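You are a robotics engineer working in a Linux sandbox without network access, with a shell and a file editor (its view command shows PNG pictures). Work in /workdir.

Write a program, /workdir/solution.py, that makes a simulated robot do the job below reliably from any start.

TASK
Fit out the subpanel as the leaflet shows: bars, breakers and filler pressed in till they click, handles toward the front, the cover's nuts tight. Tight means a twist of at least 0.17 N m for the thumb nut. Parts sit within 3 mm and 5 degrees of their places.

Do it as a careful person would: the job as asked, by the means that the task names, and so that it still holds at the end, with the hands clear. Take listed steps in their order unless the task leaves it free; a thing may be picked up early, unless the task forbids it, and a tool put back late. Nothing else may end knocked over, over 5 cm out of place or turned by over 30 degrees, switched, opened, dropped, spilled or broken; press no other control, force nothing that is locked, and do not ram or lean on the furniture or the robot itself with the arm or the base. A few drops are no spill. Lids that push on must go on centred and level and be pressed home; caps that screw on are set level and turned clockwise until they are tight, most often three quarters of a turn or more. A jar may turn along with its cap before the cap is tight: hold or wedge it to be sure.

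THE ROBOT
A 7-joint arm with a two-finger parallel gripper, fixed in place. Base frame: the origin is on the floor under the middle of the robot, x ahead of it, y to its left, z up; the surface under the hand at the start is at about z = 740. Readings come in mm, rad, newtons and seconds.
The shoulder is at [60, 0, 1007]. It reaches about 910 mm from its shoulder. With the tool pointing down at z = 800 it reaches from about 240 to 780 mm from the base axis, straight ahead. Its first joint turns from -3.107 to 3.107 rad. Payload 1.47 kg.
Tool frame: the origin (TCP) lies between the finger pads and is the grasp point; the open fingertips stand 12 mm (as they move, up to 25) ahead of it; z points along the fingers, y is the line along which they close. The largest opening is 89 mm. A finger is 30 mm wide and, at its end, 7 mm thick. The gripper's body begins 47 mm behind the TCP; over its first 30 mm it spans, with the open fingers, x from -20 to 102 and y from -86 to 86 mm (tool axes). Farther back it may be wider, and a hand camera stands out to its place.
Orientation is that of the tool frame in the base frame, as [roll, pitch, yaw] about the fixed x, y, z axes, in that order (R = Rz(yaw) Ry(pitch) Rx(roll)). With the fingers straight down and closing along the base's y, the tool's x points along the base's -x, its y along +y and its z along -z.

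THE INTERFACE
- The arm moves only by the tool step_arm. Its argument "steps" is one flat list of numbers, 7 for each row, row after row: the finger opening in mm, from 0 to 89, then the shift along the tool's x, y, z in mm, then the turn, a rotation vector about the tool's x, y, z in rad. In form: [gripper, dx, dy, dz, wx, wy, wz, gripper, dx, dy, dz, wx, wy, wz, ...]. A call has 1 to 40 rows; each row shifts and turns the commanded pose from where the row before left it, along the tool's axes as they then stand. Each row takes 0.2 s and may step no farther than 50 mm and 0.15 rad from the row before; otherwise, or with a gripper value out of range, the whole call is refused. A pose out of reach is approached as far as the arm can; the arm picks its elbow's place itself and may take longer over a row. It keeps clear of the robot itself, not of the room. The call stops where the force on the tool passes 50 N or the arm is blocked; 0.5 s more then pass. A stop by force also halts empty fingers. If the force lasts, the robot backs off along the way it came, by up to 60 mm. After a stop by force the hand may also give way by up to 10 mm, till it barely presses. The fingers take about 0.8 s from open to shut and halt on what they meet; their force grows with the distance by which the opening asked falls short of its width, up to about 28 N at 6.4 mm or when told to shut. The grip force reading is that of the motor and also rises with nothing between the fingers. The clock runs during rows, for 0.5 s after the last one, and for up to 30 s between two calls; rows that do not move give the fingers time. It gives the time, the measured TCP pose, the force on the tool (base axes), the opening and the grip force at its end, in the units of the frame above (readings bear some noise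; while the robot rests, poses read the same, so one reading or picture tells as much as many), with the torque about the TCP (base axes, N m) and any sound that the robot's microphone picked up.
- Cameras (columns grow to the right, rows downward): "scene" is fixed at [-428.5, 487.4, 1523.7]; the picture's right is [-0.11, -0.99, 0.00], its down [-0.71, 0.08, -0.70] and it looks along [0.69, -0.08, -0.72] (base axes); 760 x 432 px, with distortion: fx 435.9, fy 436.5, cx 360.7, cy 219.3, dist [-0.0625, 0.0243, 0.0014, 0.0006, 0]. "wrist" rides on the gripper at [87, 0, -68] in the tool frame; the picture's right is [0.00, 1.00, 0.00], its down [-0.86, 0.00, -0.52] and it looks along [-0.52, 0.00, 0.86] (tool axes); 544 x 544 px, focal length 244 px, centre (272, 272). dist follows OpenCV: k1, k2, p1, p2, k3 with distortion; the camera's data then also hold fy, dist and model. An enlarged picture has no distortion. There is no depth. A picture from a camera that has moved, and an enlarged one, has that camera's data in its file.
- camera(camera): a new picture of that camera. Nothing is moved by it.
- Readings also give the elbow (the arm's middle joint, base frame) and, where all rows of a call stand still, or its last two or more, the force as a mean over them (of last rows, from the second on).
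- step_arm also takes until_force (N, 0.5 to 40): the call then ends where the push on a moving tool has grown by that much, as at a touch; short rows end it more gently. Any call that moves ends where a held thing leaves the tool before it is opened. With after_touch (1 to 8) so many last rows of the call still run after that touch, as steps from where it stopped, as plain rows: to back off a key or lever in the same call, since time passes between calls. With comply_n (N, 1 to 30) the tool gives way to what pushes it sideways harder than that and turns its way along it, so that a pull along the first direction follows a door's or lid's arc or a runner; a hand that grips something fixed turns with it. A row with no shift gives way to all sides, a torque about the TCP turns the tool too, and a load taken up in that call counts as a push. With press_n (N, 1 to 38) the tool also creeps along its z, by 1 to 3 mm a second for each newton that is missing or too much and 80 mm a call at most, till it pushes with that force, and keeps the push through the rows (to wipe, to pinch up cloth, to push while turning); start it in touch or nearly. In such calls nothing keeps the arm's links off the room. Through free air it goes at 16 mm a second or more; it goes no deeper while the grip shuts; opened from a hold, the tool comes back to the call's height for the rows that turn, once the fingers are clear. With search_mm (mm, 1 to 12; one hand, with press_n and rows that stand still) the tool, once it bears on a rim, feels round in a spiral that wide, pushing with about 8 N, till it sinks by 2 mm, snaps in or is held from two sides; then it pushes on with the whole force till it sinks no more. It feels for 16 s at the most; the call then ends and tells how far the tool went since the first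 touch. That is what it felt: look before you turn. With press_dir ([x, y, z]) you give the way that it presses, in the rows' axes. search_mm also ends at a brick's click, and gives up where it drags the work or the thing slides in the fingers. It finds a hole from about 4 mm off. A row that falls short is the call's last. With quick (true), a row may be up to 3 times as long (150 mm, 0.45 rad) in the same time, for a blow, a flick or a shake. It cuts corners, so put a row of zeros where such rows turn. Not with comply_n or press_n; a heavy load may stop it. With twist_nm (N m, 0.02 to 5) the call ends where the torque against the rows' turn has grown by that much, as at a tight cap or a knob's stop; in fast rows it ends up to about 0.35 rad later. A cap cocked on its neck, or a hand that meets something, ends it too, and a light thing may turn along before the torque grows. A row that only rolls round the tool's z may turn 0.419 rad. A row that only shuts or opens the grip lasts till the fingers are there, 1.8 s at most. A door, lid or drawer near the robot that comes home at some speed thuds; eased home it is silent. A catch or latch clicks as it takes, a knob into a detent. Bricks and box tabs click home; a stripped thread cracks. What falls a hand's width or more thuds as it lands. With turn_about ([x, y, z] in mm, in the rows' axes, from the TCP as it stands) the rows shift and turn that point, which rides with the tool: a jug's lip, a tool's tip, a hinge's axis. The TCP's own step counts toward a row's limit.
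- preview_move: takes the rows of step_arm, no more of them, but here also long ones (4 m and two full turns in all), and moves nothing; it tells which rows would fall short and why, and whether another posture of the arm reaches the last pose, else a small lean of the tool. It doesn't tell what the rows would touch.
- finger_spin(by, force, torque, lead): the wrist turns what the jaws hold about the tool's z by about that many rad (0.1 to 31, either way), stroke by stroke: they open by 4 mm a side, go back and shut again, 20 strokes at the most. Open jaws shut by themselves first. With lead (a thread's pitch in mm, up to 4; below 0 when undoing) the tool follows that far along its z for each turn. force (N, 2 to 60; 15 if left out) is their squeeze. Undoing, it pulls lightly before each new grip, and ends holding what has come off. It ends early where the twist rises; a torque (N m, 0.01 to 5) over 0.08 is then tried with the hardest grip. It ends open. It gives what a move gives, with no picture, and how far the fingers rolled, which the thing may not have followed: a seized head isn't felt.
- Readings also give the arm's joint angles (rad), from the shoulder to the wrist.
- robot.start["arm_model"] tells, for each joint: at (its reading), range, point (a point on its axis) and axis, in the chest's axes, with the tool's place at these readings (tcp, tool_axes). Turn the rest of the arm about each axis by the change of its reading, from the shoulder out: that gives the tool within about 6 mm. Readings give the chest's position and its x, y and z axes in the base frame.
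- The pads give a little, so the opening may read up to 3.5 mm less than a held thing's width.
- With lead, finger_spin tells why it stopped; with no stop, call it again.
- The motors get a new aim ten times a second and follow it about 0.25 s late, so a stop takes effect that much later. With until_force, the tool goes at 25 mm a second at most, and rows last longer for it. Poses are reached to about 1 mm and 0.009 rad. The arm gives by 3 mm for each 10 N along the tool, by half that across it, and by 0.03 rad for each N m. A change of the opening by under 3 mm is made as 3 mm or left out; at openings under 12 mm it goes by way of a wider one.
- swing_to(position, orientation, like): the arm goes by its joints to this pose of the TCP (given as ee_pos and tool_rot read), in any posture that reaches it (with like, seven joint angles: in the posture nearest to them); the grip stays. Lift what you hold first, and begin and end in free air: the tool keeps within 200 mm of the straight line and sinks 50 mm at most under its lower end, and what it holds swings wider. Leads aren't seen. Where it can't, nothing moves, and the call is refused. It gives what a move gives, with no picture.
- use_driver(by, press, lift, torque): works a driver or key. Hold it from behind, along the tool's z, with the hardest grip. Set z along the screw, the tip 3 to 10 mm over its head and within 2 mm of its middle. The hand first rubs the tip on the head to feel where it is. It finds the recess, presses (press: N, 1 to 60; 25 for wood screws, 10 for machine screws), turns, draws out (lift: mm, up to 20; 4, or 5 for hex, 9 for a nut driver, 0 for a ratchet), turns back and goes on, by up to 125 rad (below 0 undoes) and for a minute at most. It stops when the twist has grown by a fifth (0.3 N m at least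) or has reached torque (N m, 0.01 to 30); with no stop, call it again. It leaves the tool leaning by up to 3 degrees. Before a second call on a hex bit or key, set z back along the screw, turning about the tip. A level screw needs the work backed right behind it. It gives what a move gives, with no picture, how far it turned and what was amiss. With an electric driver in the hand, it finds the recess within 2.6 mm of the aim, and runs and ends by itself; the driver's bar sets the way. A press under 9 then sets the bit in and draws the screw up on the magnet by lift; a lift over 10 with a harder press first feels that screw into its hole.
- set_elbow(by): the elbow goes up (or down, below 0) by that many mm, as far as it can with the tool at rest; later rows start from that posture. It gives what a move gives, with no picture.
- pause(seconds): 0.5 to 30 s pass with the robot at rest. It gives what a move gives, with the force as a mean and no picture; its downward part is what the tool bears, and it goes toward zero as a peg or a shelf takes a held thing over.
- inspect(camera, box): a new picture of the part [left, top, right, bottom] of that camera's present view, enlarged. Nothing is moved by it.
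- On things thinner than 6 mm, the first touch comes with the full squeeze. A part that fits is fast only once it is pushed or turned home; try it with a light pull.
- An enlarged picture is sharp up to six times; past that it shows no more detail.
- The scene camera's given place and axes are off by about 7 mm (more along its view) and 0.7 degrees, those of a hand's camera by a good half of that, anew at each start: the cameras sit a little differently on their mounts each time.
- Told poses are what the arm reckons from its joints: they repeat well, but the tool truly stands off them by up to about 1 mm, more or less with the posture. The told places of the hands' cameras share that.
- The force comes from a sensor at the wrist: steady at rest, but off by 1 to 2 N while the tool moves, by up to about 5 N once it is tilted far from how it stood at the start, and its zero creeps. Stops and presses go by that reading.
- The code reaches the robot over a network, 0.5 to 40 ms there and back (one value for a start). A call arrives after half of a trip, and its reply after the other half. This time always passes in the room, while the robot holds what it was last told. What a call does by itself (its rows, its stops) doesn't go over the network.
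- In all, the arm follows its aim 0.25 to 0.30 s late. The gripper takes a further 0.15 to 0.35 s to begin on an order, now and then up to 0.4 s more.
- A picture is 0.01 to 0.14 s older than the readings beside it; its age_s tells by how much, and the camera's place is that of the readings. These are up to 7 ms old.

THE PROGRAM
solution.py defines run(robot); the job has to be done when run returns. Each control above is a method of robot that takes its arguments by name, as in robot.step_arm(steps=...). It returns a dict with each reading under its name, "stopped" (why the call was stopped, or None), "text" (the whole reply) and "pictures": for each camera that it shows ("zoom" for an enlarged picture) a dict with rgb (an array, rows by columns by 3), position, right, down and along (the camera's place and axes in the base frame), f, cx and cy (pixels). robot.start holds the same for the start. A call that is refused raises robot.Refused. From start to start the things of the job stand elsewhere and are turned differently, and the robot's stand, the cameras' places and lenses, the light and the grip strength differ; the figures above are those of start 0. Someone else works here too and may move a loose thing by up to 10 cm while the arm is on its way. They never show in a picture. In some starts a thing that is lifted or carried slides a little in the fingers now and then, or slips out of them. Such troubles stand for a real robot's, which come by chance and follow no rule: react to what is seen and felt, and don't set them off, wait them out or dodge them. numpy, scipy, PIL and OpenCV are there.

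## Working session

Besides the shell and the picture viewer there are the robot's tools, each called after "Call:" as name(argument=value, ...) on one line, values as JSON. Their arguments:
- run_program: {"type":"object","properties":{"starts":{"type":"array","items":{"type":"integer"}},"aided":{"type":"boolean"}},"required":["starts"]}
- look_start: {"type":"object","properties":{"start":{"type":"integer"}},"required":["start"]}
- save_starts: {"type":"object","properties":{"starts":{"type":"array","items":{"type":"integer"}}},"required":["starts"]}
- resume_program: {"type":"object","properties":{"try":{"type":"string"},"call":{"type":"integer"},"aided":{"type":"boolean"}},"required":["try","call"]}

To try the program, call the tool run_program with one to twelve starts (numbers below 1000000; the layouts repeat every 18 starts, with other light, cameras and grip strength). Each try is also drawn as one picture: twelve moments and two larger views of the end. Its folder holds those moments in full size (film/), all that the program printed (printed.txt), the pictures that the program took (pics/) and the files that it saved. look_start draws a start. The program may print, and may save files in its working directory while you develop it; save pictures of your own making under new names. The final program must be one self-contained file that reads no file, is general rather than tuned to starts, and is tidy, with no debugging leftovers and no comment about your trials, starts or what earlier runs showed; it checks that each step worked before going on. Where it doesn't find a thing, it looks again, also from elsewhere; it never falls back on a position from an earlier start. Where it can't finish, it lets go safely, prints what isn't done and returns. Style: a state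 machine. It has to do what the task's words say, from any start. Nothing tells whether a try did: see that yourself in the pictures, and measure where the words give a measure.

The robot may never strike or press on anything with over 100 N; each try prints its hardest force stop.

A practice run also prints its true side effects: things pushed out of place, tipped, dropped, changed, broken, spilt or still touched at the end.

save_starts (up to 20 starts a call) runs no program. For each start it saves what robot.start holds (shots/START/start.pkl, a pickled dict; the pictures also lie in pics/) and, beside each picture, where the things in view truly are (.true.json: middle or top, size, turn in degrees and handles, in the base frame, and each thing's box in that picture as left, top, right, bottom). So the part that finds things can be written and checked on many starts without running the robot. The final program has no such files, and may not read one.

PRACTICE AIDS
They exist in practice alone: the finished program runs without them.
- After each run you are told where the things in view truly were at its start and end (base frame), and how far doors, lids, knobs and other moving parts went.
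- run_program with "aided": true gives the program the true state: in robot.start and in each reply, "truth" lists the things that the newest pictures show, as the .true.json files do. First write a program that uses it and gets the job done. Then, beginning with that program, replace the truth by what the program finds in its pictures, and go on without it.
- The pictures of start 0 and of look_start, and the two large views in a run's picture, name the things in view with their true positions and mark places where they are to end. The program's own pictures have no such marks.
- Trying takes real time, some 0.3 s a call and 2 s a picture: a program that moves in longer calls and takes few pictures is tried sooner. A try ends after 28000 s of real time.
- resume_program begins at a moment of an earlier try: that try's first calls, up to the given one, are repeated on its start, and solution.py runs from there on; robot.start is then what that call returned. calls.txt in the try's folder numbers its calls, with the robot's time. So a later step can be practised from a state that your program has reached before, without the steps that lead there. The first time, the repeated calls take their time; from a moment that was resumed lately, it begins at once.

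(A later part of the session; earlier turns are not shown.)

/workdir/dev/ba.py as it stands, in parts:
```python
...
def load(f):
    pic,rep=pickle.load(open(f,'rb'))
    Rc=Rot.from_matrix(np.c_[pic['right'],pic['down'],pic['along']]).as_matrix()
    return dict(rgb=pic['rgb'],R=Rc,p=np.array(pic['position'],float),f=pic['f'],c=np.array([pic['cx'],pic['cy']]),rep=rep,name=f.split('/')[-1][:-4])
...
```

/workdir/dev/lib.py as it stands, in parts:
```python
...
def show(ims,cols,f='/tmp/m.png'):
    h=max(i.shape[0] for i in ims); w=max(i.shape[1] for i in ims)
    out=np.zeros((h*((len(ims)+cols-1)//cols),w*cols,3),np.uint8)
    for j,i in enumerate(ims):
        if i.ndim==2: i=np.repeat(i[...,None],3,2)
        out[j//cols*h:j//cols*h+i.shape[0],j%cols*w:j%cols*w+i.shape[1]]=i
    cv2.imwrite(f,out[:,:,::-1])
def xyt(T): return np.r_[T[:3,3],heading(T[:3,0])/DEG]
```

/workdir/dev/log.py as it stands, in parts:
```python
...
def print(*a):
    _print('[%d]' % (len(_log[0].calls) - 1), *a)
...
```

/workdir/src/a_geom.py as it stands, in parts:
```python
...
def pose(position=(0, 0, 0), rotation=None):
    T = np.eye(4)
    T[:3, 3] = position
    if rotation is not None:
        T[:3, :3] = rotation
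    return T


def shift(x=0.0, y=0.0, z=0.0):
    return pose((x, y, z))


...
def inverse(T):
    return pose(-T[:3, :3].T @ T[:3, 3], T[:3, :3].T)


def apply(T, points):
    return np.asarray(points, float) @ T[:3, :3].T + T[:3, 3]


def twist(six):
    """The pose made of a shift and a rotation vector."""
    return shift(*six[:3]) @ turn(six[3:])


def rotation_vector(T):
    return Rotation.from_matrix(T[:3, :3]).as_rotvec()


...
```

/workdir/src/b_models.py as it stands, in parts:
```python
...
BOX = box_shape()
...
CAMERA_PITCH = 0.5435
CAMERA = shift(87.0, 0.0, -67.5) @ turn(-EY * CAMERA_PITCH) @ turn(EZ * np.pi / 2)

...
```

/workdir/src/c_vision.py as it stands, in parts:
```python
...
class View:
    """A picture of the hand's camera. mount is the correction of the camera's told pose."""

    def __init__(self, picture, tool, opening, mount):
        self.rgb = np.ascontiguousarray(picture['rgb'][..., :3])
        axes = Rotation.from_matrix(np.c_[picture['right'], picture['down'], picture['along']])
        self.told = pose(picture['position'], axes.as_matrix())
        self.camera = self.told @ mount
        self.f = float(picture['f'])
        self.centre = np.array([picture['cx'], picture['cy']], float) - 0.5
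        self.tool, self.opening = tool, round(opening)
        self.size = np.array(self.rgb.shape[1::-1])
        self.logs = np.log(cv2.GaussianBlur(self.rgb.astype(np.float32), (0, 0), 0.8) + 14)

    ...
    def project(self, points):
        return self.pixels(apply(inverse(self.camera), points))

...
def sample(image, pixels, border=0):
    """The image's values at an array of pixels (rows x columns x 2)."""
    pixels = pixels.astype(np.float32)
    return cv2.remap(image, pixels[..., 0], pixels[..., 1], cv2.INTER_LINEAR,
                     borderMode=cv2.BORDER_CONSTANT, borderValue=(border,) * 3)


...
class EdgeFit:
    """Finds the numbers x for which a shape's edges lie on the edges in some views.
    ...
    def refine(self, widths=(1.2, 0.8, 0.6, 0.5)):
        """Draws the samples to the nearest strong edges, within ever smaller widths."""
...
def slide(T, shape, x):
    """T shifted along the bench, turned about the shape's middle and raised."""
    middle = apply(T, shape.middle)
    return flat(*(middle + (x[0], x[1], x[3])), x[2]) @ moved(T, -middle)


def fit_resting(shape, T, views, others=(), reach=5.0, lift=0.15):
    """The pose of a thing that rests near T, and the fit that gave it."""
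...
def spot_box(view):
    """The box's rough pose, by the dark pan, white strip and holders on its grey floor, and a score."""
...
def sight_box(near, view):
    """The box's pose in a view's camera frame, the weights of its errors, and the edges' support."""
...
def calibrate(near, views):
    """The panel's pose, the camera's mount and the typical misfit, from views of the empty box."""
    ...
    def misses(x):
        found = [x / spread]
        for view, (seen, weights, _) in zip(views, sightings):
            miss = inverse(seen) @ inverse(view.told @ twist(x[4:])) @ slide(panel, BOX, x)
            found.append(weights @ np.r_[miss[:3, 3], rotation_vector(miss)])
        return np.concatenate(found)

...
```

Call:
run_program(starts=[0,1,2,3,4,5,6,7,8], aided=true)

```text
start 0: the program ran to its end; ended at 77 s after 60 calls; force stops 0; side effects: none; picture: runs/012_start0/film.png
truly, at the start (base frame, mm): panel cover middle [74.0, 633.0, 769.0], turned -135.0 degrees; terminal bar middle [148.0, 359.0, 745.0], turned -155.0 degrees; terminal bar middle [234.0, 305.0, 745.0], turned -97.0 degrees; double breaker middle [624.0, 235.0, 765.0], turned 19.0 degrees; arc fault breaker middle [368.0, 241.0, 774.0], turned -63.0 degrees; single breaker middle [558.0, 291.0, 774.0], turned -34.0 degrees; ground fault breaker middle [522.0, 158.0, 774.0], turned -51.0 degrees; single breaker middle [429.0, 201.0, 774.0], turned -23.0 degrees; arc fault breaker middle [523.0, 390.0, 774.0], turned -58.0 degrees; filler plate middle [547.0, 104.0, 750.0], turned 153.0 degrees; thumb nut middle [292.0, 180.0, 747.0], turned 8.0 degrees; thumb nut middle [409.0, 114.0, 747.0], turned -67.0 degrees
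truly, at the end (base frame, mm): panel cover middle [74.0, 633.0, 769.0], turned -135.0 degrees; terminal bar middle [148.0, 359.0, 745.0], turned -155.0 degrees; terminal bar middle [234.0, 305.0, 745.0], turned -97.0 degrees; double breaker middle [624.0, 235.0, 765.0], turned 19.0 degrees; arc fault breaker middle [368.0, 241.0, 774.0], turned -63.0 degrees; single breaker middle [558.0, 291.0, 774.0], turned -34.0 degrees; ground fault breaker middle [522.0, 158.0, 774.0], turned -51.0 degrees; single breaker middle [429.0, 201.0, 774.0], turned -23.0 degrees; arc fault breaker middle [523.0, 390.0, 774.0], turned -58.0 degrees; filler plate middle [547.0, 104.0, 750.0], turned 153.0 degrees; thumb nut middle [292.0, 180.0, 747.0], turned 8.0 degrees; thumb nut middle [409.0, 114.0, 747.0], turned -67.0 degrees; subpanel leaflet middle [370.0, 777.0, 873.0], turned -44.0 degrees
[3] spot [255.2 513.3 740.  -52. ] 0.39182618260383606
[6] spot [310.3 450.5 740.  -44. ] 0.8284687399864197
[9] first [308.71 449.95 740.11 -44.68] 0.7239182572247078
[33] calib [303.02 446.54 740.36 -44.91] [-4.05  4.3  -1.  ] [-2.91  2.89  3.99] 0.8996025780958455 robot [ 142.97 -487.97  266.54]
cpu 3 calls 61 pics 21

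start 1: the program ran to its end; ended at 54 s after 37 calls; force stops 0; side effects: none; picture: runs/012_start1/film.png
truly, at the start (base frame, mm): panel cover middle [450.0, 295.0, 769.0], turned -180.0 degrees; terminal bar middle [297.0, 58.0, 745.0], turned 139.0 degrees; terminal bar middle [301.0, -91.0, 745.0], turned -19.0 degrees; double breaker middle [578.0, -372.0, 774.0], turned -68.0 degrees; arc fault breaker middle [392.0, -185.0, 774.0], turned -93.0 degrees; single breaker middle [462.0, -240.0, 774.0], turned -93.0 degrees; ground fault breaker middle [308.0, -377.0, 752.0], turned -45.0 degrees; single breaker middle [448.0, -318.0, 774.0], turned -90.0 degrees; arc fault breaker middle [581.0, -220.0, 752.0], turned -121.0 degrees; filler plate middle [474.0, -452.0, 750.0], turned -29.0 degrees; thumb nut middle [279.0, -208.0, 747.0], turned -79.0 degrees; thumb nut middle [288.0, -149.0, 747.0], turned -155.0 degrees
truly, at the end (base frame, mm): panel cover middle [450.0, 295.0, 769.0], turned -180.0 degrees; terminal bar middle [297.0, 58.0, 745.0], turned 139.0 degrees; terminal bar middle [301.0, -91.0, 745.0], turned -19.0 degrees; double breaker middle [578.0, -372.0, 774.0], turned -68.0 degrees; arc fault breaker middle [392.0, -185.0, 774.0], turned -93.0 degrees; single breaker middle [462.0, -240.0, 774.0], turned -93.0 degrees; ground fault breaker middle [308.0, -377.0, 752.0], turned -45.0 degrees; single breaker middle [448.0, -318.0, 774.0], turned -90.0 degrees; arc fault breaker middle [581.0, -220.0, 752.0], turned -121.0 degrees; filler plate middle [474.0, -452.0, 750.0], turned -29.0 degrees; thumb nut middle [279.0, -208.0, 747.0], turned -79.0 degrees; thumb nut middle [288.0, -149.0, 747.0],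 turned -155.0 degrees
[3] spot [477.3  -2.3 740.  -92. ] 0.7863232493400574
[6] first [479.02  -2.5  746.85 -90.14] 0.707304982573832
[30] calib [480.4   -1.45 739.75 -90.09] [ 1.04 -1.86  4.15] [-0.1  -4.35 -0.56] 1.9101539376981316 robot [  -0.82 -420.3   267.25]
Traceback (most recent call last):
  File "solution.py", line 766, in run
    _run(r)
    ~~~~^^^
  File "solution.py", line 735, in run
    look(aiming(at, 400, K.outward(at)))
    ~~~~^^^^^^^^^^^^^^^^^^^^^^^^^^^^^^^^
  File "solution.py", line 717, in look
    arm.swing(T, q); return arm.look(pts)
    ~~~~~~~~~^^^^^^
  File "solution.py", line 688, in swing
    self.call('swing_to', position=T[:3, 3].tolist(), like=joints.tolist(),
    ~~~~~~~~~^^^^^^^^^^^^^^^^^^^^^^^^^^^^^^^^^^^^^^^^^^^^^^^^^^^^^^^^^^^^^^
  File "solution.py", line 659, in call
    raise Setback(f'{control} was refused: {refusal}') from None
<run_path>.Setback: swing_to was refused: it found no way there; nothing moved

cpu 2 calls 38 pics 13

start 2: the program ran to its end; ended at 73 s after 57 calls; force stops 0; side effects: none; picture: runs/012_start2/film.png
truly, at the start (base frame, mm): panel cover middle [110.0, 598.0, 769.0], turned -135.0 degrees; terminal bar middle [134.0, 394.0, 745.0], turned 135.0 degrees; terminal bar middle [315.0, 200.0, 745.0], turned 33.0 degrees; double breaker middle [653.0, 177.0, 774.0], turned -25.0 degrees; arc fault breaker middle [430.0, 191.0, 774.0], turned -46.0 degrees; single breaker middle [570.0, 233.0, 752.0], turned 9.0 degrees; ground fault breaker middle [585.0, 88.0, 774.0], turned -54.0 degrees; single breaker middle [506.0, 166.0, 774.0], turned -45.0 degrees; arc fault breaker middle [545.0, 359.0, 774.0], turned -10.0 degrees; filler plate middle [501.0, 67.0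, 750.0], turned -132.0 degrees; thumb nut middle [267.0, 250.0, 747.0], turned -26.0 degrees; thumb nut middle [382.0, 73.0, 747.0], turned -33.0 degrees
truly, at the end (base frame, mm): panel cover middle [110.0, 598.0, 769.0], turned -135.0 degrees; terminal bar middle [134.0, 394.0, 745.0], turned 135.0 degrees; terminal bar middle [315.0, 200.0, 745.0], turned 33.0 degrees; double breaker middle [653.0, 177.0, 774.0], turned -25.0 degrees; arc fault breaker middle [430.0, 191.0, 774.0], turned -46.0 degrees; single breaker middle [570.0, 233.0, 752.0], turned 9.0 degrees; ground fault breaker middle [585.0, 88.0, 774.0], turned -54.0 degrees; single breaker middle [506.0, 166.0, 774.0], turned -45.0 degrees; arc fault breaker middle [545.0, 359.0, 774.0], turned -10.0 degrees; filler plate middle [501.0, 67.0, 750.0], turned -132.0 degrees; thumb nut middle [267.0, 250.0, 747.0], turned -26.0 degrees; thumb nut middle [382.0, 73.0, 747.0], turned -33.0 degrees; subpanel leaflet middle [433.0, 710.0, 873.0], turned -48.0 degrees
[3] spot [337.6 411.5 740.  -44. ] 0.788718581199646
[6] first [336.94 412.4  734.34 -44.8 ] 0.6546231854555488
[30] calib [338.1  410.96 740.21 -45.02] [ 1.59 -0.27 -6.75] [-1.61  0.5   2.86] 1.424706878489185 robot [  94.2  -487.14  266.79]
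cpu 2 calls 58 pics 20

start 3: the program ran to its end; ended at 78 s after 60 calls; force stops 0; side effects: none; picture: runs/012_start3/film.png
truly, at the start (base frame, mm): panel cover middle [180.0, 527.0, 769.0], turned -135.0 degrees; terminal bar middle [241.0, 273.0, 745.0], turned -98.0 degrees; terminal bar middle [320.0, 207.0, 745.0], turned -84.0 degrees; double breaker middle [756.0, 148.0, 774.0], turned -48.0 degrees; arc fault breaker middle [490.0, 150.0, 774.0], turned -56.0 degrees; single breaker middle [680.0, 192.0, 752.0], turned 147.0 degrees; ground fault breaker middle [641.0, 15.0, 752.0], turned -147.0 degrees; single breaker middle [562.0, 83.0, 774.0], turned -48.0 degrees; arc fault breaker middle [586.0, 223.0, 774.0], turned -53.0 degrees; filler plate middle [518.0, -27.0, 750.0], turned -178.0 degrees; thumb nut middle [405.0, 55.0, 747.0], turned -59.0 degrees; thumb nut middle [542.0, 127.0, 747.0], turned -50.0 degrees
truly, at the end (base frame, mm): panel cover middle [180.0, 527.0, 769.0], turned -135.0 degrees; terminal bar middle [241.0, 273.0, 745.0], turned -98.0 degrees; terminal bar middle [320.0, 207.0, 745.0], turned -84.0 degrees; double breaker middle [756.0, 148.0, 774.0], turned -48.0 degrees; arc fault breaker middle [490.0, 150.0, 774.0], turned -56.0 degrees; single breaker middle [680.0, 192.0, 752.0], turned 147.0 degrees; ground fault breaker middle [641.0, 15.0, 752.0], turned -147.0 degrees; single breaker middle [562.0, 83.0, 774.0], turned -48.0 degrees; arc fault breaker middle [586.0, 223.0, 774.0], turned -53.0 degrees; filler plate middle [518.0, -27.0, 750.0], turned -178.0 degrees; thumb nut middle [405.0, 55.0, 747.0], turned -59.0 degrees; thumb nut middle [542.0, 127.0, 747.0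], turned -50.0 degrees; subpanel leaflet middle [522.0, 635.0, 873.0], turned -40.0 degrees
[3] spot [260.4   7.3 740.  168. ] 0.39948347210884094
[6] spot [414.3 340.8 740.  -44. ] 0.8030319213867188
[9] first [413.23 339.88 742.87 -44.94] 0.7186219553426483
[33] calib [409.31 337.75 740.03 -45.  ] [-2.    3.63  1.83] [-1.26  4.25  1.22] 1.2578528357291958 robot [  -8.15 -485.82  267.07]
cpu 3 calls 61 pics 21

start 4: the program ran to its end; ended at 77 s after 60 calls; force stops 0; side effects: none; picture: runs/012_start4/film.png
truly, at the start (base frame, mm): panel cover middle [145.0, 704.0, 769.0], turned -135.0 degrees; terminal bar middle [155.0, 447.0, 749.0], turned -50.0 degrees; terminal bar middle [302.0, 376.0, 749.0], turned -58.0 degrees; double breaker middle [699.0, 260.0, 774.0], turned -60.0 degrees; arc fault breaker middle [441.0, 304.0, 774.0], turned -62.0 degrees; single breaker middle [675.0, 389.0, 752.0], turned 46.0 degrees; ground fault breaker middle [590.0, 223.0, 774.0], turned -45.0 degrees; single breaker middle [553.0, 290.0, 752.0], turned 22.0 degrees; arc fault breaker middle [580.0, 429.0, 774.0], turned -54.0 degrees; filler plate middle [641.0, 186.0, 750.0], turned -57.0 degrees; thumb nut middle [360.0, 236.0, 747.0], turned -102.0 degrees; thumb nut middle [473.0, 242.0, 747.0], turned -28.0 degrees
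truly, at the end (base frame, mm): panel cover middle [145.0, 704.0, 769.0], turned -135.0 degrees; terminal bar middle [155.0, 447.0, 749.0], turned -50.0 degrees; terminal bar middle [302.0, 376.0, 749.0], turned -58.0 degrees; double breaker middle [699.0, 260.0, 774.0], turned -60.0 degrees; arc fault breaker middle [441.0, 304.0, 774.0], turned -62.0 degrees; single breaker middle [675.0, 389.0, 752.0], turned 46.0 degrees; ground fault breaker middle [590.0, 223.0, 774.0], turned -45.0 degrees; single breaker middle [553.0, 290.0, 752.0], turned 22.0 degrees; arc fault breaker middle [580.0, 429.0, 774.0], turned -54.0 degrees; thumb nut middle [360.0, 236.0, 747.0], turned -102.0 degrees; thumb nut middle [473.0, 242.0, 747.0], turned -28.0 degrees; subpanel leaflet middle [459.0, 844.0, 873.0], turned -52.0 degrees
[3] spot [343.5  54.6 740.  160. ] 0.37521055340766907
[6] spot [377.9 517.7 740.  -44. ] 0.8224169015884399
[9] first [377.87 518.38 736.8  -44.99] 0.7021558243271838
[33] calib [374.22 517.01 739.87 -45.05] [-1.6   0.51 -3.35] [-6.97 -1.59  1.22] 0.94567532222704 robot [ 144.09 -587.63  267.23]
cpu 3 calls 61 pics 21

start 5: the program ran to its end; ended at 79 s after 60 calls; force stops 0; side effects: none; picture: runs/012_start5/film.png
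truly, at the start (base frame, mm): panel cover middle [180.0, 527.0, 769.0], turned -135.0 degrees; terminal bar middle [255.0, 231.0, 749.0], turned -35.0 degrees; terminal bar middle [358.0, 162.0, 745.0], turned -23.0 degrees; double breaker middle [713.0, 118.0, 774.0], turned -43.0 degrees; arc fault breaker middle [502.0, 139.0, 774.0], turned -74.0 degrees; single breaker middle [594.0, 251.0, 774.0], turned -43.0 degrees; ground fault breaker middle [656.0, 46.0, 752.0], turned 159.0 degrees; single breaker middle [564.0, 93.0, 774.0], turned -23.0 degrees; arc fault breaker middle [600.0, 188.0, 774.0], turned -49.0 degrees; filler plate middle [602.0, -47.0, 750.0], turned 56.0 degrees; thumb nut middle [426.0, 116.0, 747.0], turned -50.0 degrees; thumb nut middle [473.0, 48.0, 747.0], turned -18.0 degrees
truly, at the end (base frame, mm): panel cover middle [180.0, 527.0, 769.0], turned -135.0 degrees; terminal bar middle [255.0, 231.0, 749.0], turned -35.0 degrees; terminal bar middle [358.0, 162.0, 745.0], turned -23.0 degrees; double breaker middle [713.0, 118.0, 774.0], turned -43.0 degrees; arc fault breaker middle [502.0, 139.0, 774.0], turned -74.0 degrees; single breaker middle [594.0, 251.0, 774.0], turned -43.0 degrees; ground fault breaker middle [656.0, 46.0, 752.0], turned 159.0 degrees; single breaker middle [564.0, 93.0, 774.0], turned -23.0 degrees; arc fault breaker middle [600.0, 188.0, 774.0], turned -49.0 degrees; filler plate middle [602.0, -47.0, 750.0], turned 56.0 degrees; thumb nut middle [426.0, 116.0, 747.0], turned -50.0 degrees; thumb nut middle [473.0, 48.0, 747.0], turned -18.0 degrees; subpanel leaflet middle [478.0, 670.0, 873.0], turned -39.0 degrees
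[3] spot [251.3  24.6 740.  168. ] 0.41012465953826904
[6] spot [408.3 346.2 740.  -44. ] 0.7976824641227722
[9] first [406.81 343.11 741.6  -44.9 ] 0.7169793395765254
[33] calib [409.67 341.81 740.26 -44.82] [ 1.42 -3.62  0.46] [-7.12  4.97 -1.63] 1.5391039418799664 robot [  -7.05 -489.    266.54]
cpu 3 calls 61 pics 21

start 6: the program ran to its end; ended at 74 s after 57 calls; force stops 0; side effects: none; picture: runs/012_start6/film.png
truly, at the start (base frame, mm): panel cover middle [251.0, 598.0, 769.0], turned -135.0 degrees; terminal bar middle [313.0, 332.0, 749.0], turned -34.0 degrees; terminal bar middle [453.0, 199.0, 745.0], turned 13.0 degrees; double breaker middle [825.0, 217.0, 765.0], turned 120.0 degrees; arc fault breaker middle [607.0, 223.0, 774.0], turned -24.0 degrees; single breaker middle [772.0, 269.0, 774.0], turned -54.0 degrees; ground fault breaker middle [746.0, 146.0, 774.0], turned -24.0 degrees; single breaker middle [707.0, 183.0, 774.0], turned -48.0 degrees; arc fault breaker middle [699.0, 341.0, 774.0], turned -59.0 degrees; filler plate middle [688.0, 89.0, 750.0], turned 30.0 degrees; thumb nut middle [505.0, 151.0, 747.0], turned -30.0 degrees; thumb nut middle [591.0, 133.0, 747.0], turned -71.0 degrees
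truly, at the end (base frame, mm): panel cover middle [251.0, 598.0, 769.0], turned -135.0 degrees; terminal bar middle [313.0, 332.0, 749.0], turned -34.0 degrees; terminal bar middle [453.0, 199.0, 745.0], turned 13.0 degrees; double breaker middle [825.0, 217.0, 765.0], turned 120.0 degrees; arc fault breaker middle [607.0, 223.0, 774.0], turned -24.0 degrees; single breaker middle [772.0, 269.0, 774.0], turned -54.0 degrees; ground fault breaker middle [746.0, 146.0, 774.0], turned -24.0 degrees; single breaker middle [707.0, 183.0, 774.0], turned -48.0 degrees; arc fault breaker middle [699.0, 341.0, 774.0], turned -59.0 degrees; filler plate middle [688.0, 89.0, 750.0], turned 30.0 degrees; thumb nut middle [505.0, 151.0, 747.0], turned -30.0 degrees; thumb nut middle [591.0, 133.0, 747.0], turned -71.0 degrees; subpanel leaflet middle [539.0, 732.0, 873.0], turned -55.0 degrees
[3] spot [484.4 404.8 740.  -44. ] 0.7758488655090332
[6] first [482.77 408.04 736.64 -45.46] 0.712777008420617
[30] calib [478.86 409.69 739.09 -45.  ] [-3.68  1.81 -3.77] [ 1.04 -0.29 -7.61] 1.2590276586214229 robot [  -6.61 -586.01  267.81]
cpu 2 calls 58 pics 20

start 7: the program ran to its end; ended at 73 s after 57 calls; force stops 0; side effects: none; picture: runs/012_start7/film.png
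truly, at the start (base frame, mm): panel cover middle [191.0, 584.0, 769.0], turned 34.0 degrees; terminal bar middle [271.0, 284.0, 745.0], turned -100.0 degrees; terminal bar middle [405.0, 185.0, 749.0], turned -53.0 degrees; double breaker middle [735.0, 44.0, 765.0], turned -149.0 degrees; arc fault breaker middle [558.0, 177.0, 774.0], turned -56.0 degrees; single breaker middle [705.0, 222.0, 774.0], turned -53.0 degrees; ground fault breaker middle [620.0, 13.0, 774.0], turned -64.0 degrees; single breaker middle [634.0, 155.0, 774.0], turned -18.0 degrees; arc fault breaker middle [640.0, 285.0, 774.0], turned -67.0 degrees; filler plate middle [355.0, 254.0, 750.0], turned 128.0 degrees; thumb nut middle [453.0, 130.0, 747.0], turned -33.0 degrees; thumb nut middle [497.0, 108.0, 747.0], turned -14.0 degrees
truly, at the end (base frame, mm): panel cover middle [191.0, 584.0, 769.0], turned 34.0 degrees; terminal bar middle [271.0, 284.0, 745.0], turned -100.0 degrees; terminal bar middle [405.0, 185.0, 749.0], turned -53.0 degrees; double breaker middle [735.0, 44.0, 765.0], turned -149.0 degrees; arc fault breaker middle [558.0, 177.0, 774.0], turned -56.0 degrees; single breaker middle [705.0, 222.0, 774.0], turned -53.0 degrees; ground fault breaker middle [620.0, 13.0, 774.0], turned -64.0 degrees; single breaker middle [634.0, 155.0, 774.0], turned -18.0 degrees; arc fault breaker middle [640.0, 285.0, 774.0], turned -67.0 degrees; filler plate middle [355.0, 254.0, 750.0], turned 128.0 degrees; thumb nut middle [453.0, 130.0, 747.0], turned -33.0 degrees; thumb nut middle [497.0, 108.0, 747.0], turned -14.0 degrees; subpanel leaflet middle [553.0, 690.0, 873.0], turned -36.0 degrees
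[3] spot [448.6 379.1 740.  -44. ] 0.8075777292251587
[6] first [447.89 376.47 741.51 -44.81] 0.7193221853279654
[30] calib [443.69 374.76 740.08 -44.99] [-2.97  2.39  0.31] [-5.75  3.91  3.57] 1.5332212269519088 robot [  -6.43 -536.44  266.72]
cpu 2 calls 58 pics 20

start 8: the program ran to its end; ended at 78 s after 60 calls; force stops 0; side effects: none; picture: runs/012_start8/film.png
truly, at the start (base frame, mm): panel cover middle [145.0, 633.0, 769.0], turned -135.0 degrees; terminal bar middle [211.0, 360.0, 745.0], turned -58.0 degrees; terminal bar middle [290.0, 295.0, 745.0], turned 40.0 degrees; double breaker middle [709.0, 263.0, 774.0], turned -28.0 degrees; arc fault breaker middle [485.0, 248.0, 774.0], turned -42.0 degrees; single breaker middle [650.0, 328.0, 774.0], turned -61.0 degrees; ground fault breaker middle [620.0, 170.0, 774.0], turned -77.0 degrees; single breaker middle [573.0, 223.0, 774.0], turned -52.0 degrees; arc fault breaker middle [541.0, 342.0, 752.0], turned -12.0 degrees; filler plate middle [722.0, 95.0, 750.0], turned -15.0 degrees; thumb nut middle [305.0, 244.0, 747.0], turned -79.0 degrees; thumb nut middle [470.0, 139.0, 747.0], turned -31.0 degrees
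truly, at the end (base frame, mm): panel cover middle [145.0, 633.0, 769.0], turned -135.0 degrees; terminal bar middle [211.0, 360.0, 745.0], turned -58.0 degrees; terminal bar middle [290.0, 295.0, 745.0], turned 40.0 degrees; double breaker middle [709.0, 263.0, 774.0], turned -28.0 degrees; arc fault breaker middle [485.0, 248.0, 774.0], turned -42.0 degrees; single breaker middle [650.0, 328.0, 774.0], turned -61.0 degrees; ground fault breaker middle [620.0, 170.0, 774.0], turned -77.0 degrees; single breaker middle [573.0, 223.0, 774.0], turned -52.0 degrees; arc fault breaker middle [541.0, 342.0, 752.0], turned -12.0 degrees; filler plate middle [722.0, 95.0, 750.0], turned -15.0 degrees; thumb nut middle [305.0, 244.0, 747.0], turned -79.0 degrees; thumb nut middle [470.0, 139.0, 747.0], turned -31.0 degrees; subpanel leaflet middle [436.0, 749.0, 873.0], turned -41.0 degrees
[3] spot [399.  414.7 740.  -44. ] 0.4657662808895111
[6] spot [377.2 441.  740.  -44. ] 0.8122813701629639
[9] first [375.66 440.96 736.08 -44.7 ] 0.7471057133846656
[33] calib [374.22 443.22 739.24 -45.08] [-0.05 -2.07 -5.02] [-3.03 -5.64  7.16] 2.036642976842961 robot [  91.98 -535.46  267.96]
cpu 3 calls 61 pics 21
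```

```bash
cd /workdir; cat >> dev/lib.py <<'E'
def loadlog(d):
    C=pickle.load(open(f'/workdir/runs/{d}/log.pkl','rb'))
    return C
def unpack(rep):
    if isinstance(rep,str): return rep
    rep=dict(rep); rep['pictures']={k:dict(p,rgb=cv2.imdecode(p['rgb'],cv2.IMREAD_COLOR)) for k,p in rep['pictures'].items()}
    return rep
def logviews(C,mount=np.eye(4),only=None):
    out=[]
    for i,(n,kw,rep) in enumerate(C):
        if isinstance(rep,str): continue
        if 'ee_pos' in rep: last=rep
        if n in('camera','inspect') and (only is None or i in only):
            r=unpack(rep); tool=pose(last['ee_pos'],Rotation.from_euler('xyz',last['tool_rot']).as_matrix())
            v=View(list(r['pictures'].values())[0],tool,last['finger_gap'],mount); v.n=i; v.kind=n; v.truth=r.get('truth'); out.append(v)
    return out
E
cat > /tmp/t.py <<'E'
exec(open('/workdir/dev/lib.py').read())
C=loadlog('012_start1')
for c in C[-5:]: print(c[0],c[1],c[2] if isinstance(c[2],str) else c[2].get('joint angles'))
for s in (1,8,5):
    C=loadlog(f'012_start{s}'); V=logviews(C); B=[v for v in V if v.kind=='inspect']
    T=spot_box([v for v in V if v.n<B[0].n][-1])[0]; T=fit_resting(BOX,T,B[:1],reach=14,lift=10)[0]
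    P,M,e=calibrate(T,B); print(s,xyt(P),e)
    for v in B:
        seen,W,sup=sight_box(T,v); miss=inverse(seen)@inverse(v.told@M)@P
        c=inverse(v.tool)@v.told
        print('  ',apply(inverse(P),v.told[:3,3]).round(),miss[:3,3],rotation_vector(miss)*1e3,'sd',np.sqrt(np.diag(np.linalg.inv(W.T@W)))*[1,1,1,1e3,1e3,1e3],round(sup,2),c[:3,3])
E
python /tmp/t.py
```

```text
camera {'camera': 'wrist'} None
swing_to {'position': [285.13821871615437, 111.26846403092858, 1036.9845258816454], 'like': [0.4590987469849638, -1.3905733664033664, 0.0, 2.9018447372096285, -0.0003461511676408622, 1.08681759686913, 0.00045299048171143497], 'orientation': [3.141592653589793, -0.5435000000000001, 0.45910604797823495]} [0.454, -1.4, 0.0, 2.906, 0.003, 1.086, -0.005]
pause {'seconds': 0.5} [0.454, -1.395, 0.0, 2.904, 0.003, 1.087, -0.005]
camera {'camera': 'wrist'} None
swing_to {'position': [284.3566308371912, -104.49160696338845, 1036.9845258816454], 'like': [-0.43611971223151186, -1.410123158344855, 0.0, 2.905137474078846, -0.00035039297196432715, 1.1030735729041927, 0.0004606621916334319], 'orientation': [3.141592653589793, -0.5435000000000001, -0.4361235993138335]} it found no way there; nothing moved
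1 [480.397  -1.45  739.749 -90.089] 1.9101539376981316
   [  1.  -4. 340.] [-0.623 -0.427 -3.026] [ 1.28  -3.678  0.389] sd [0.342 0.325 0.445 4.112 6.334 1.401] 0.71 [ 86.013   0.989 -67.807]
   [156.  -2. 294.] [2.185 0.16  2.523] [ 5.547 -8.863 -0.032] sd [0.412 0.326 0.465 4.023 3.011 1.373] 0.66 [ 87.402   0.728 -67.599]
   [-153.   -2.  294.] [ 0.731  0.201 -2.44 ] [ 0.57  -6.364  0.578] sd [0.382 0.324 0.472 4.189 2.816 1.418] 0.72 [ 85.663  -0.733 -67.57 ]
   [172. -33. 357.] [2.799 0.209 3.36 ] [  6.513 -10.826  -0.695] sd [0.437 0.325 0.542 3.716 3.167 1.39 ] 0.58 [ 85.705   0.815 -68.087]
   [-168.  -32.  357.] [-3.102  0.131  2.821] [11.677  2.909  0.11 ] sd [0.45  0.323 0.577 3.505 3.43  1.394] 0.59 [ 86.103   0.62  -67.964]
   [  1.  -2. 267.] [ 0.232 -0.114 -1.618] [-0.159 13.44  -1.049] sd [0.364 0.32  0.376 3.537 5.398 1.471] 0.71 [ 87.396   0.845 -67.   ]
   [  3.  -2. 267.] [-1.354  0.009 -1.972] [-2.034 -7.835  1.67 ] sd [0.354 0.32  0.374 3.717 5.093 1.478] 0.73 [ 85.682  -0.704 -68.038]
   [ 119. -119.  311.] [ 0.89  -0.393  1.349] [17.113 -8.453 -3.429] sd [0.386 0.386 0.53  3.753 3.717 1.859] 0.57 [ 87.617  -0.039 -67.575]
   [-116. -119.  311.] [ 0.256  0.801 -0.119] [27.368 -4.419 -1.865] sd [0.379 0.389 0.53  4.003 3.753 1.854] 0.56 [ 86.56   -1.045 -67.535]
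8 [374.225 443.22  739.24  -45.082] 2.036642976842961
   [  4.  -2. 340.] [-0.396 -0.104 -1.775] [4.497 0.531 0.483] sd [0.346 0.326 0.449 4.512 6.055 1.42 ] 0.76 [ 85.395  -0.125 -68.096]
   [158.  -0. 283.] [2.871 0.244 3.088] [ 7.524 -4.939 -0.601] sd [0.411 0.322 0.459 3.753 2.732 1.36 ] 0.73 [ 86.558   0.897 -67.559]
   [-153.   -3.  283.] [ 0.808 -0.089 -1.369] [ 8.771 -6.503  0.059] sd [0.389 0.323 0.468 3.945 2.833 1.373] 0.75 [ 86.208  -0.868 -67.56 ]
   [173. -31. 347.] [2.716 0.247 3.839] [ 17.011 -13.451  -1.034] sd [0.429 0.321 0.538 3.37  3.105 1.327] 0.7 [ 85.668   0.149 -68.002]
   [-166.  -33.  347.] [-3.806  0.175  4.151] [16.199  9.928  1.25 ] sd [0.441 0.323 0.548 3.84  3.359 1.337] 0.68 [ 85.536   0.03  -67.954]
   [  3.  -2. 257.] [ 0.371 -0.284 -1.209] [ 5.471 16.149 -0.822] sd [0.355 0.319 0.368 3.449 5.054 1.419] 0.77 [ 86.617   0.966 -67.452]
   [  3.  -2. 257.] [ 0.009  0.006 -0.845] [  3.034 -10.024   0.707] sd [0.352 0.32  0.372 3.568 5.109 1.432] 0.77 [ 86.215  -1.177 -67.571]
   [ 121. -117.  301.] [-0.284  0.783 -1.205] [0.751 2.474 1.057] sd [0.368 0.377 0.521 3.666 3.284 1.733] 0.68 [ 87.4     0.746 -67.497]
   [-113. -119.  301.] [-1.557 -0.206  2.526] [17.778  5.254  0.83 ] sd [0.382 0.374 0.512 3.515 3.735 1.859] 0.72 [ 87.005  -0.976 -67.898]
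5 [409.67  341.813 740.262 -44.816] 1.5391039418799664
   [ -5.   3. 339.] [-0.134 -0.187 -1.112] [ 3.069 -2.195  0.267] sd [0.345 0.324 0.446 4.002 6.075 1.386] 0.74 [ 87.291  -0.816 -66.903]
   [151.  -0. 288.] [ 1.356 -0.055  3.042] [ 7.957 -9.766  1.205] sd [0.398 0.326 0.482 4.14  3.07  1.423] 0.69 [ 85.912  -1.16  -67.727]
   [-158.    0.  288.] [-1.028  0.589  2.915] [11.718 11.427 -1.451] sd [0.404 0.327 0.489 3.904 2.962 1.382] 0.71 [ 87.326   1.178 -67.496]
   [166. -30. 351.] [-0.576  0.111 -1.576] [1.231 5.366 0.34 ] sd [0.405 0.326 0.541 4.395 3.091 1.399] 0.67 [ 87.629  -0.583 -67.186]
   [-175.  -30.  351.] [-2.374 -0.015  3.774] [ 9.682 13.781  0.291] sd [0.431 0.321 0.545 3.561 3.129 1.311] 0.7 [ 87.409  -0.553 -66.97 ]
   [ -5.  -0. 261.] [ 0.66   0.21  -0.245] [ 1.679 11.213 -0.718] sd [0.354 0.32  0.373 3.562 5.095 1.457] 0.75 [ 85.845  -1.083 -67.793]
   [ -4.   1. 261.] [-0.827 -0.063 -0.678] [ -0.646 -12.317   1.583] sd [0.356 0.319 0.366 3.499 5.057 1.461] 0.76 [ 87.036   1.169 -67.308]
   [ 113. -116.  306.] [ 0.553 -0.281  2.47 ] [23.461 -6.7   -2.411] sd [0.407 0.382 0.554 3.716 3.977 1.894] 0.67 [ 85.338  -0.284 -67.53 ]
   [-120. -117.  305.] [ 0.336  0.588 -0.815] [-2.527 -5.297 -1.515] sd [0.366 0.376 0.522 3.81  3.37  1.739] 0.65 [ 86.298   1.259 -67.708]
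```

```bash
cd /workdir; cat > /tmp/t.py <<'E'
exec(open('/workdir/dev/lib.py').read())
for s in (1,8,5):
    C=loadlog(f'012_start{s}'); V=logviews(C)
    st=unpack(C[0][2]); tool=pose(st['ee_pos'], Rotation.from_euler('xyz', st['tool_rot']).as_matrix())
    v=View(st['pictures']['wrist'],tool,88,np.eye(4)); v.n=0; V=[v]+V
    print(s)
    for v in V:
        N=v.tool@CAMERA
        print('  ',v.tool[:3,3].round(),v.told[:3,3]-N[:3,3],rotation_vector(v.told@inverse(N))*1e3, C[v.n-1][2]['chest position'] if v.n else '')
E
python /tmp/t.py
```

```text
1
   [ 393.  -56. 1051.] [-0.065 -0.806  0.174] [-1.211 -0.034 -0.248] 
   [ 499.  -37. 1147.] [-1.461 -0.913 -0.365] [-0.348 -0.624 -1.122] [0.1, 0.0, 1007.0]
   [438.  -2. 977.] [-1.009 -0.984 -0.244] [ 0.172 -0.707 -0.542] [0.1, 0.0, 1007.0]
   [479. -70. 966.] [-0.729 -0.4    0.1  ] [-0.976 -0.9   -0.81 ] [0.1, 0.0, 1007.0]
   [479.  66. 966.] [-0.738 -1.334  0.074] [ 0.137 -0.438 -0.717] [0.1, 0.0, 1007.0]
   [ 409. -172.  994.] [-1.414 -0.813 -0.165] [-0.468 -1.098 -0.172] [0.1, 0.0, 1007.0]
   [410. 168. 994.] [-1.012 -0.614 -0.065] [ 0.025 -0.595 -0.022] [0.1, 0.0, 1007.0]
   [480.  37. 904.] [-0.845 -0.597 -0.223] [-0.298 -1.54  -1.82 ] [0.1, 0.0, 1007.0]
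   [479. -42. 904.] [-0.71  -1.403 -0.223] [-0.201 -1.089 -1.398] [0.1, 0.0, 1007.0]
   [423. -58. 983.] [-0.407 -0.466  0.074] [-1.336 -0.996 -1.478] [0.1, 0.0, 1007.0]
   [423.  53. 983.] [-0.438 -1.046  0.036] [-0.1   -0.25   0.048] [0.1, 0.0, 1007.0]
   [ 450.  304. 1037.] [-1.355 -1.165 -0.165] [-0.156 -0.16  -0.883] [0.1, 0.0, 1007.0]
   [ 285.  111. 1037.] [-1.28  -0.616 -0.163] [-0.472 -1.029 -1.77 ] [0.1, 0.0, 1007.0]
8
   [ 378.  368. 1098.] [-0.135 -0.946 -0.074] [-0.74  -0.584  0.287] 
   [ 460.  183. 1147.] [-0.915 -0.774  0.016] [-1.603  0.337 -0.153] [-0.0, 0.0, 1007.2]
   [ 209.  414. 1147.] [-0.741 -1.219 -0.141] [-1.998  0.408 -1.071] [-0.0, 0.0, 1007.2]
   [354. 409. 977.] [-1.081 -1.294 -0.323] [-1.745  1.859  0.147] [-0.0, 0.0, 1007.2]
   [424. 393. 955.] [-0.946 -0.325  0.061] [-2.283  1.218  0.357] [-0.0, 0.0, 1007.2]
   [327. 489. 955.] [-0.052 -1.174  0.061] [-0.905  0.774  0.48 ] [-0.0, 0.0, 1007.2]
   [448. 272. 984.] [-0.877 -1.1   -0.263] [-1.384  1.087 -0.214] [-0.0, 0.0, 1007.2]
   [206. 510. 984.] [-1.027 -1.078 -0.365] [-1.183  0.493  0.103] [-0.0, 0.0, 1007.2]
   [348. 468. 893.] [-0.893 -0.475 -0.244] [-1.52   1.611 -1.677] [-0.0, 0.0, 1007.2]
   [404. 413. 894.] [-0.322 -1.336 -0.344] [-1.648  0.551 -0.511] [-0.0, 0.0, 1007.2]
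   [376. 362. 972.] [-0.743 -0.407  0.001] [-1.487 -0.633 -0.899] [-0.0, 0.0, 1007.2]
   [298. 440. 972.] [-0.    -0.975  0.4  ] [-1.934  1.531  1.147] [-0.0, 0.0, 1007.2]
   [ 137.  636. 1036.] [-0.843 -1.028 -0.123] [-2.464  1.188 -0.572] [-0.0, 0.0, 1007.2]
   [ 160.  384. 1037.] [-0.823 -1.692 -0.184] [-0.633  0.225 -0.064] [-0.0, 0.0, 1007.2]
   [ 316.  219. 1037.] [-0.894 -1.16  -0.262] [-1.283  0.451  0.443] [-0.0, 0.0, 1007.2]
   [ 455.   88. 1036.] [-1.21  -0.918 -0.163] [-1.267  0.292  1.398] [-0.0, 0.0, 1007.2]
   [ 609.   11. 1037.] [-1.089 -0.835 -0.241] [-1.166  1.175  0.273] [-0.0, 0.0, 1007.2]
   [ 731.  152. 1036.] [-0.947 -1.149 -0.084] [-0.875 -0.407  0.126] [-0.0, 0.0, 1007.2]
   [ 593.  215. 1036.] [-1.233 -0.965 -0.023] [-2.093  0.693  0.305] [-0.0, 0.0, 1007.2]
   [ 527.  335. 1037.] [-1.178 -1.145 -0.125] [-1.41   1.019 -0.4  ] [-0.0, 0.0, 1007.2]
   [ 350.  542. 1037.] [-0.69  -1.201  0.035] [-1.478  1.154 -0.629] [-0.0, 0.0, 1007.2]
5
   [ 369.  -24. 1097.] [0.835 1.311 0.074] [ 1.605  0.64  -0.829] 
   [ 500.  -17. 1147.] [-0.373  1.236 -0.523] [ 0.947  0.471 -1.002] [0.0, -0.1, 1006.8]
   [ 379.  303. 1148.] [-0.095  1.116 -0.565] [-0.151  0.015 -0.61 ] [0.0, -0.1, 1006.8]
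   [380. 318. 977.] [-0.177  0.971 -0.365] [ 0.801 -1.144 -0.402] [0.0, -0.1, 1006.8]
   [455. 295. 961.] [0.045 1.59  0.226] [ 1.08  -0.752 -0.206] [0.0, -0.1, 1006.8]
   [359. 391. 961.] [0.6   1.065 0.   ] [0.956 0.595 0.27 ] [0.0, -0.1, 1006.8]
   [478. 174. 988.] [0.078 0.908 0.056] [ 0.917  0.507 -0.77 ] [0.0, -0.1, 1006.8]
   [237. 415. 989.] [ 0.053  0.832 -0.244] [0.865 0.207 0.842] [0.0, -0.1, 1006.8]
   [378. 372. 899.] [-0.043  1.572 -0.344] [ 0.707  0.696 -0.231] [0.0, -0.1, 1006.8]
   [435. 316. 898.] [ 0.734  0.919 -0.144] [-0.149  0.031 -0.134] [0.0, -0.1, 1006.8]
   [407. 266. 978.] [0.276 1.663 0.026] [-0.496  0.999 -0.573] [0.0, -0.1, 1006.8]
   [328. 342. 978.] [0.7   1.261 0.201] [ 1.364  0.529 -0.519] [0.0, -0.1, 1006.8]
   [ 168.  536. 1038.] [ 0.297  0.513 -0.284] [ 1.963  0.06  -0.617] [0.0, -0.1, 1006.8]
   [ 188.  284. 1038.] [ 0.287  1.007 -0.344] [-0.689 -0.098 -1.146] [0.0, -0.1, 1006.8]
   [ 346.  127. 1038.] [-0.113  1.279 -0.544] [-0.109  0.079  0.098] [0.0, -0.1, 1006.8]
   [ 492.   -4. 1038.] [-0.401  1.283 -0.123] [ 0.144  0.005 -1.424] [0.0, -0.1, 1006.8]
   [ 648.  -83. 1038.] [-0.388  1.503 -0.164] [ 1.561 -0.625  0.939] [0.0, -0.1, 1006.8]
   [ 767.   56. 1037.] [-0.105  1.211 -0.223] [1.024 1.271 0.729] [0.0, -0.1, 1006.8]
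   [ 626.  121. 1037.] [-0.391  1.122 -0.244] [ 0.46  -0.506 -0.406] [0.0, -0.1, 1006.8]
   [ 558.  240. 1038.] [-0.164  0.923 -0.423] [ 0.727  0.39  -0.707] [0.0, -0.1, 1006.8]
   [ 381.  443. 1038.] [-0.17   1.257 -0.423] [-0.542 -0.336 -1.395] [0.0, -0.1, 1006.8]
```

```bash
cd /workdir; python - <<'E'
p='/workdir/src/c_vision.py'; s=open(p).read()
s=s.replace('''        axes = Rotation.from_matrix(np.c_[picture['right'], picture['down'], picture['along']])
        self.told = pose(picture['position'], axes.as_matrix())
        self.camera = self.told @ mount
''','''        self.camera = tool @ CAMERA @ mount
''')
s=s.replace("view.told @ twist","view.tool @ CAMERA @ twist")
s=s.replace("mount is the correction of the camera's told pose","mount is how the camera sits off its nominal pose")
open(p,'w').write(s)
p='/workdir/src/b_models.py'; s=open(p).read()
s=s.replace("shift(87.0, 0.0, -67.5)","shift(86.5, 0.0, -67.5)")
open(p,'w').write(s)
E
cat > /tmp/t.py <<'E'
exec(open('/workdir/dev/lib.py').read())
out=[]
for s in range(9):
    C=loadlog(f'012_start{s}'); V=logviews(C); B=[v for v in V if v.kind=='inspect']
    T=spot_box([v for v in V if v.n<B[0].n][-1])[0]; T=fit_resting(BOX,T,B[:1],reach=14,lift=10)[0]
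    P,M,e=calibrate(T,B); print(s,xyt(P),M[:3,3],rotation_vector(M)*1e3,e)
    spread = np.array([10, 10, 0.05, 2.0, 4, 4, 4, 0.007, 0.007, 0.007])
    fit=EdgeFit(BOX,B,lambda x,v: inverse(v.tool@CAMERA@M@twist(x[4:]))@slide(P,BOX,x),spread,margin=6).refine((1.5,1.2,.9,.7,.5,.5))
    P=slide(P,BOX,fit.x); M=M@twist(fit.x[4:]); print('  ',xyt(P),M[:3,3],rotation_vector(M)*1e3,fit.support)
    for v in B: v.camera=v.tool@CAMERA@M
    out.append((P,M))
pickle.dump(out,open('/tmp/cal.pkl','wb'))
E
python /tmp/t.py
cat > /tmp/t2.py <<'E'
exec(open('/workdir/dev/lib.py').read())
cal=pickle.load(open('/tmp/cal.pkl','rb'))
VV=[]
for s in (0,2,3,4,6,7):
    P,M=cal[s]; VV+=[(P,v) for v in logviews(loadlog(f'012_start{s}'),M) if v.kind=='inspect']
def tomo(ax,rng,ar,br,s=12,grid=5):
    o=[i for i in range(3) if i!=ax]
    A,B=np.meshgrid(np.arange(ar[0],ar[1],1/s)+.5/s,np.arange(br[1],br[0],-1/s)-.5/s)
    tot=0
    for T,v in VV:
        acc=0;n=0
        for t in np.linspace(*rng,5):
            X=np.zeros(A.shape+(3,)); X[...,ax]=t; X[...,o[0]]=A; X[...,o[1]]=B
            im=sample(v.logs,v.project(apply(T,X))).mean(2)
            ok=cv2.erode((im>1).astype(np.uint8),np.ones((15,15))); im=cv2.GaussianBlur(im,(0,0),2)
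            acc=acc+np.stack([cv2.Sobel(im,-1,1,0),cv2.Sobel(im,-1,0,1)])*ok; n=n+ok
        g=np.hypot(*(acc/np.maximum(n,2))); tot=tot+np.minimum(g/0.15,1)
    im=np.repeat((255*tot/tot.max()).astype(np.uint8)[...,None],3,2).copy()
    for a in np.arange(np.ceil(ar[0]/grid)*grid,ar[1],grid):
        for b in np.arange(np.ceil(br[0]/grid)*grid,br[1],grid):
            cv2.drawMarker(im,(int((a-ar[0])*s),int((br[1]-b)*s)),(255,0,255),cv2.MARKER_CROSS,4)
        cv2.putText(im,'%g'%a,(int((a-ar[0])*s)-8,10),0,.33,(0,255,255))
    for b in np.arange(np.ceil(br[0]/grid)*grid,br[1],grid): cv2.putText(im,'%g'%b,(0,int((br[1]-b)*s)+3),0,.33,(0,255,255))
    return im
show([tomo(1,(20,80),(-152,-126),(57,83),16),tomo(1,(20,80),(126,152),(57,83),16),tomo(1,(-20,-16),(105,131),(57,83),16),tomo(0,(114,118),(-27,-1),(57,83),16),
      tomo(1,(-29,-21),(90,116),(5,31),16),tomo(1,(-29,-21),(-116,-90),(5,31),16),tomo(1,(10,30),(95,121),(5,31),16),tomo(1,(10,30),(-121,-95),(5,31),16),
      tomo(0,(45,65),(-73,-47),(5,31),16),tomo(0,(-100,100),(-35,-9),(10,36),16),tomo(0,(-100,100),(81,107),(57,83),16),tomo(0,(-100,100),(-107,-81),(57,83),16)],4)
E
rm -f /tmp/m.png; python /tmp/t2.py
```

```text
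0 [303.447 445.968 740.704 -44.977] [-3.868  4.516 -1.47 ] [-3.058  2.049  5.039] 1.4018088149042864
   [303.404 445.806 741.935 -44.961] [-3.897  3.754 -2.279] [-6.634  2.339  4.883] 0.6642157542535607
1 [480.892  -0.812 740.13  -90.091] [ 1.478 -2.832  5.335] [-2.677 -5.717 -0.235] 1.5198090047802262
   [480.964  -0.971 740.351 -90.036] [ 1.405 -2.743  5.832] [-2.446 -5.45  -1.008] 0.5869136376307438
2 [338.993 409.94  740.154 -44.961] [ 1.822  0.206 -7.035] [ 0.104 -0.67   2.792] 1.5853255290273423
   [339.116 410.1   739.652 -44.94 ] [ 1.409 -0.716 -5.644] [-2.169  0.8    2.386] 0.5954296275405968
3 [410.097 339.301 740.21  -45.025] [-1.733  3.498  1.755] [-1.929  2.844  2.016] 1.1855184361970126
   [410.105 339.341 740.284 -45.067] [-0.903  3.437  1.983] [-2.274  0.416  2.121] 0.6862056847811506
4 [374.696 516.083 739.594 -45.125] [-1.09   0.665 -3.526] [-6.554 -3.592  3.024] 1.4605380672282262
   [374.756 516.049 740.404 -45.099] [-1.259  0.194 -3.684] [-8.264 -2.957  2.758] 0.664594331929002
5 [409.361 340.261 740.819 -44.784] [ 0.994 -3.958 -0.769] [-8.076  6.402 -1.78 ] 1.8475863631040275
   [409.532 340.325 740.223 -44.836] [ 1.016 -4.728  1.333] [-10.173   6.729  -0.947] 0.6624789731990113
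6 [480.354 409.541 739.563 -45.033] [-2.852  1.489 -3.92 ] [-0.531 -2.948 -7.424] 0.9335981889869027
   [480.56  409.558 738.782 -45.006] [-3.072  1.403 -2.663] [-0.278 -1.98  -7.957] 0.6734001281807863
7 [445.082 374.247 739.801 -44.939] [-2.723  2.557  0.074] [-5.11   3.119  2.203] 1.6473667205991194
   [445.394 374.343 739.356 -44.919] [-3.394 -0.24   2.355] [-12.487   5.378   2.685] 0.6403485959853815
8 [374.856 444.65  739.74  -45.164] [ 1.072 -2.33  -4.594] [-4.617 -9.631  7.945] 1.5562864989866425
   [375.093 444.607 738.993 -45.082] [ 0.66  -1.388 -3.623] [-1.421 -7.814  7.089] 0.625500577468063
```

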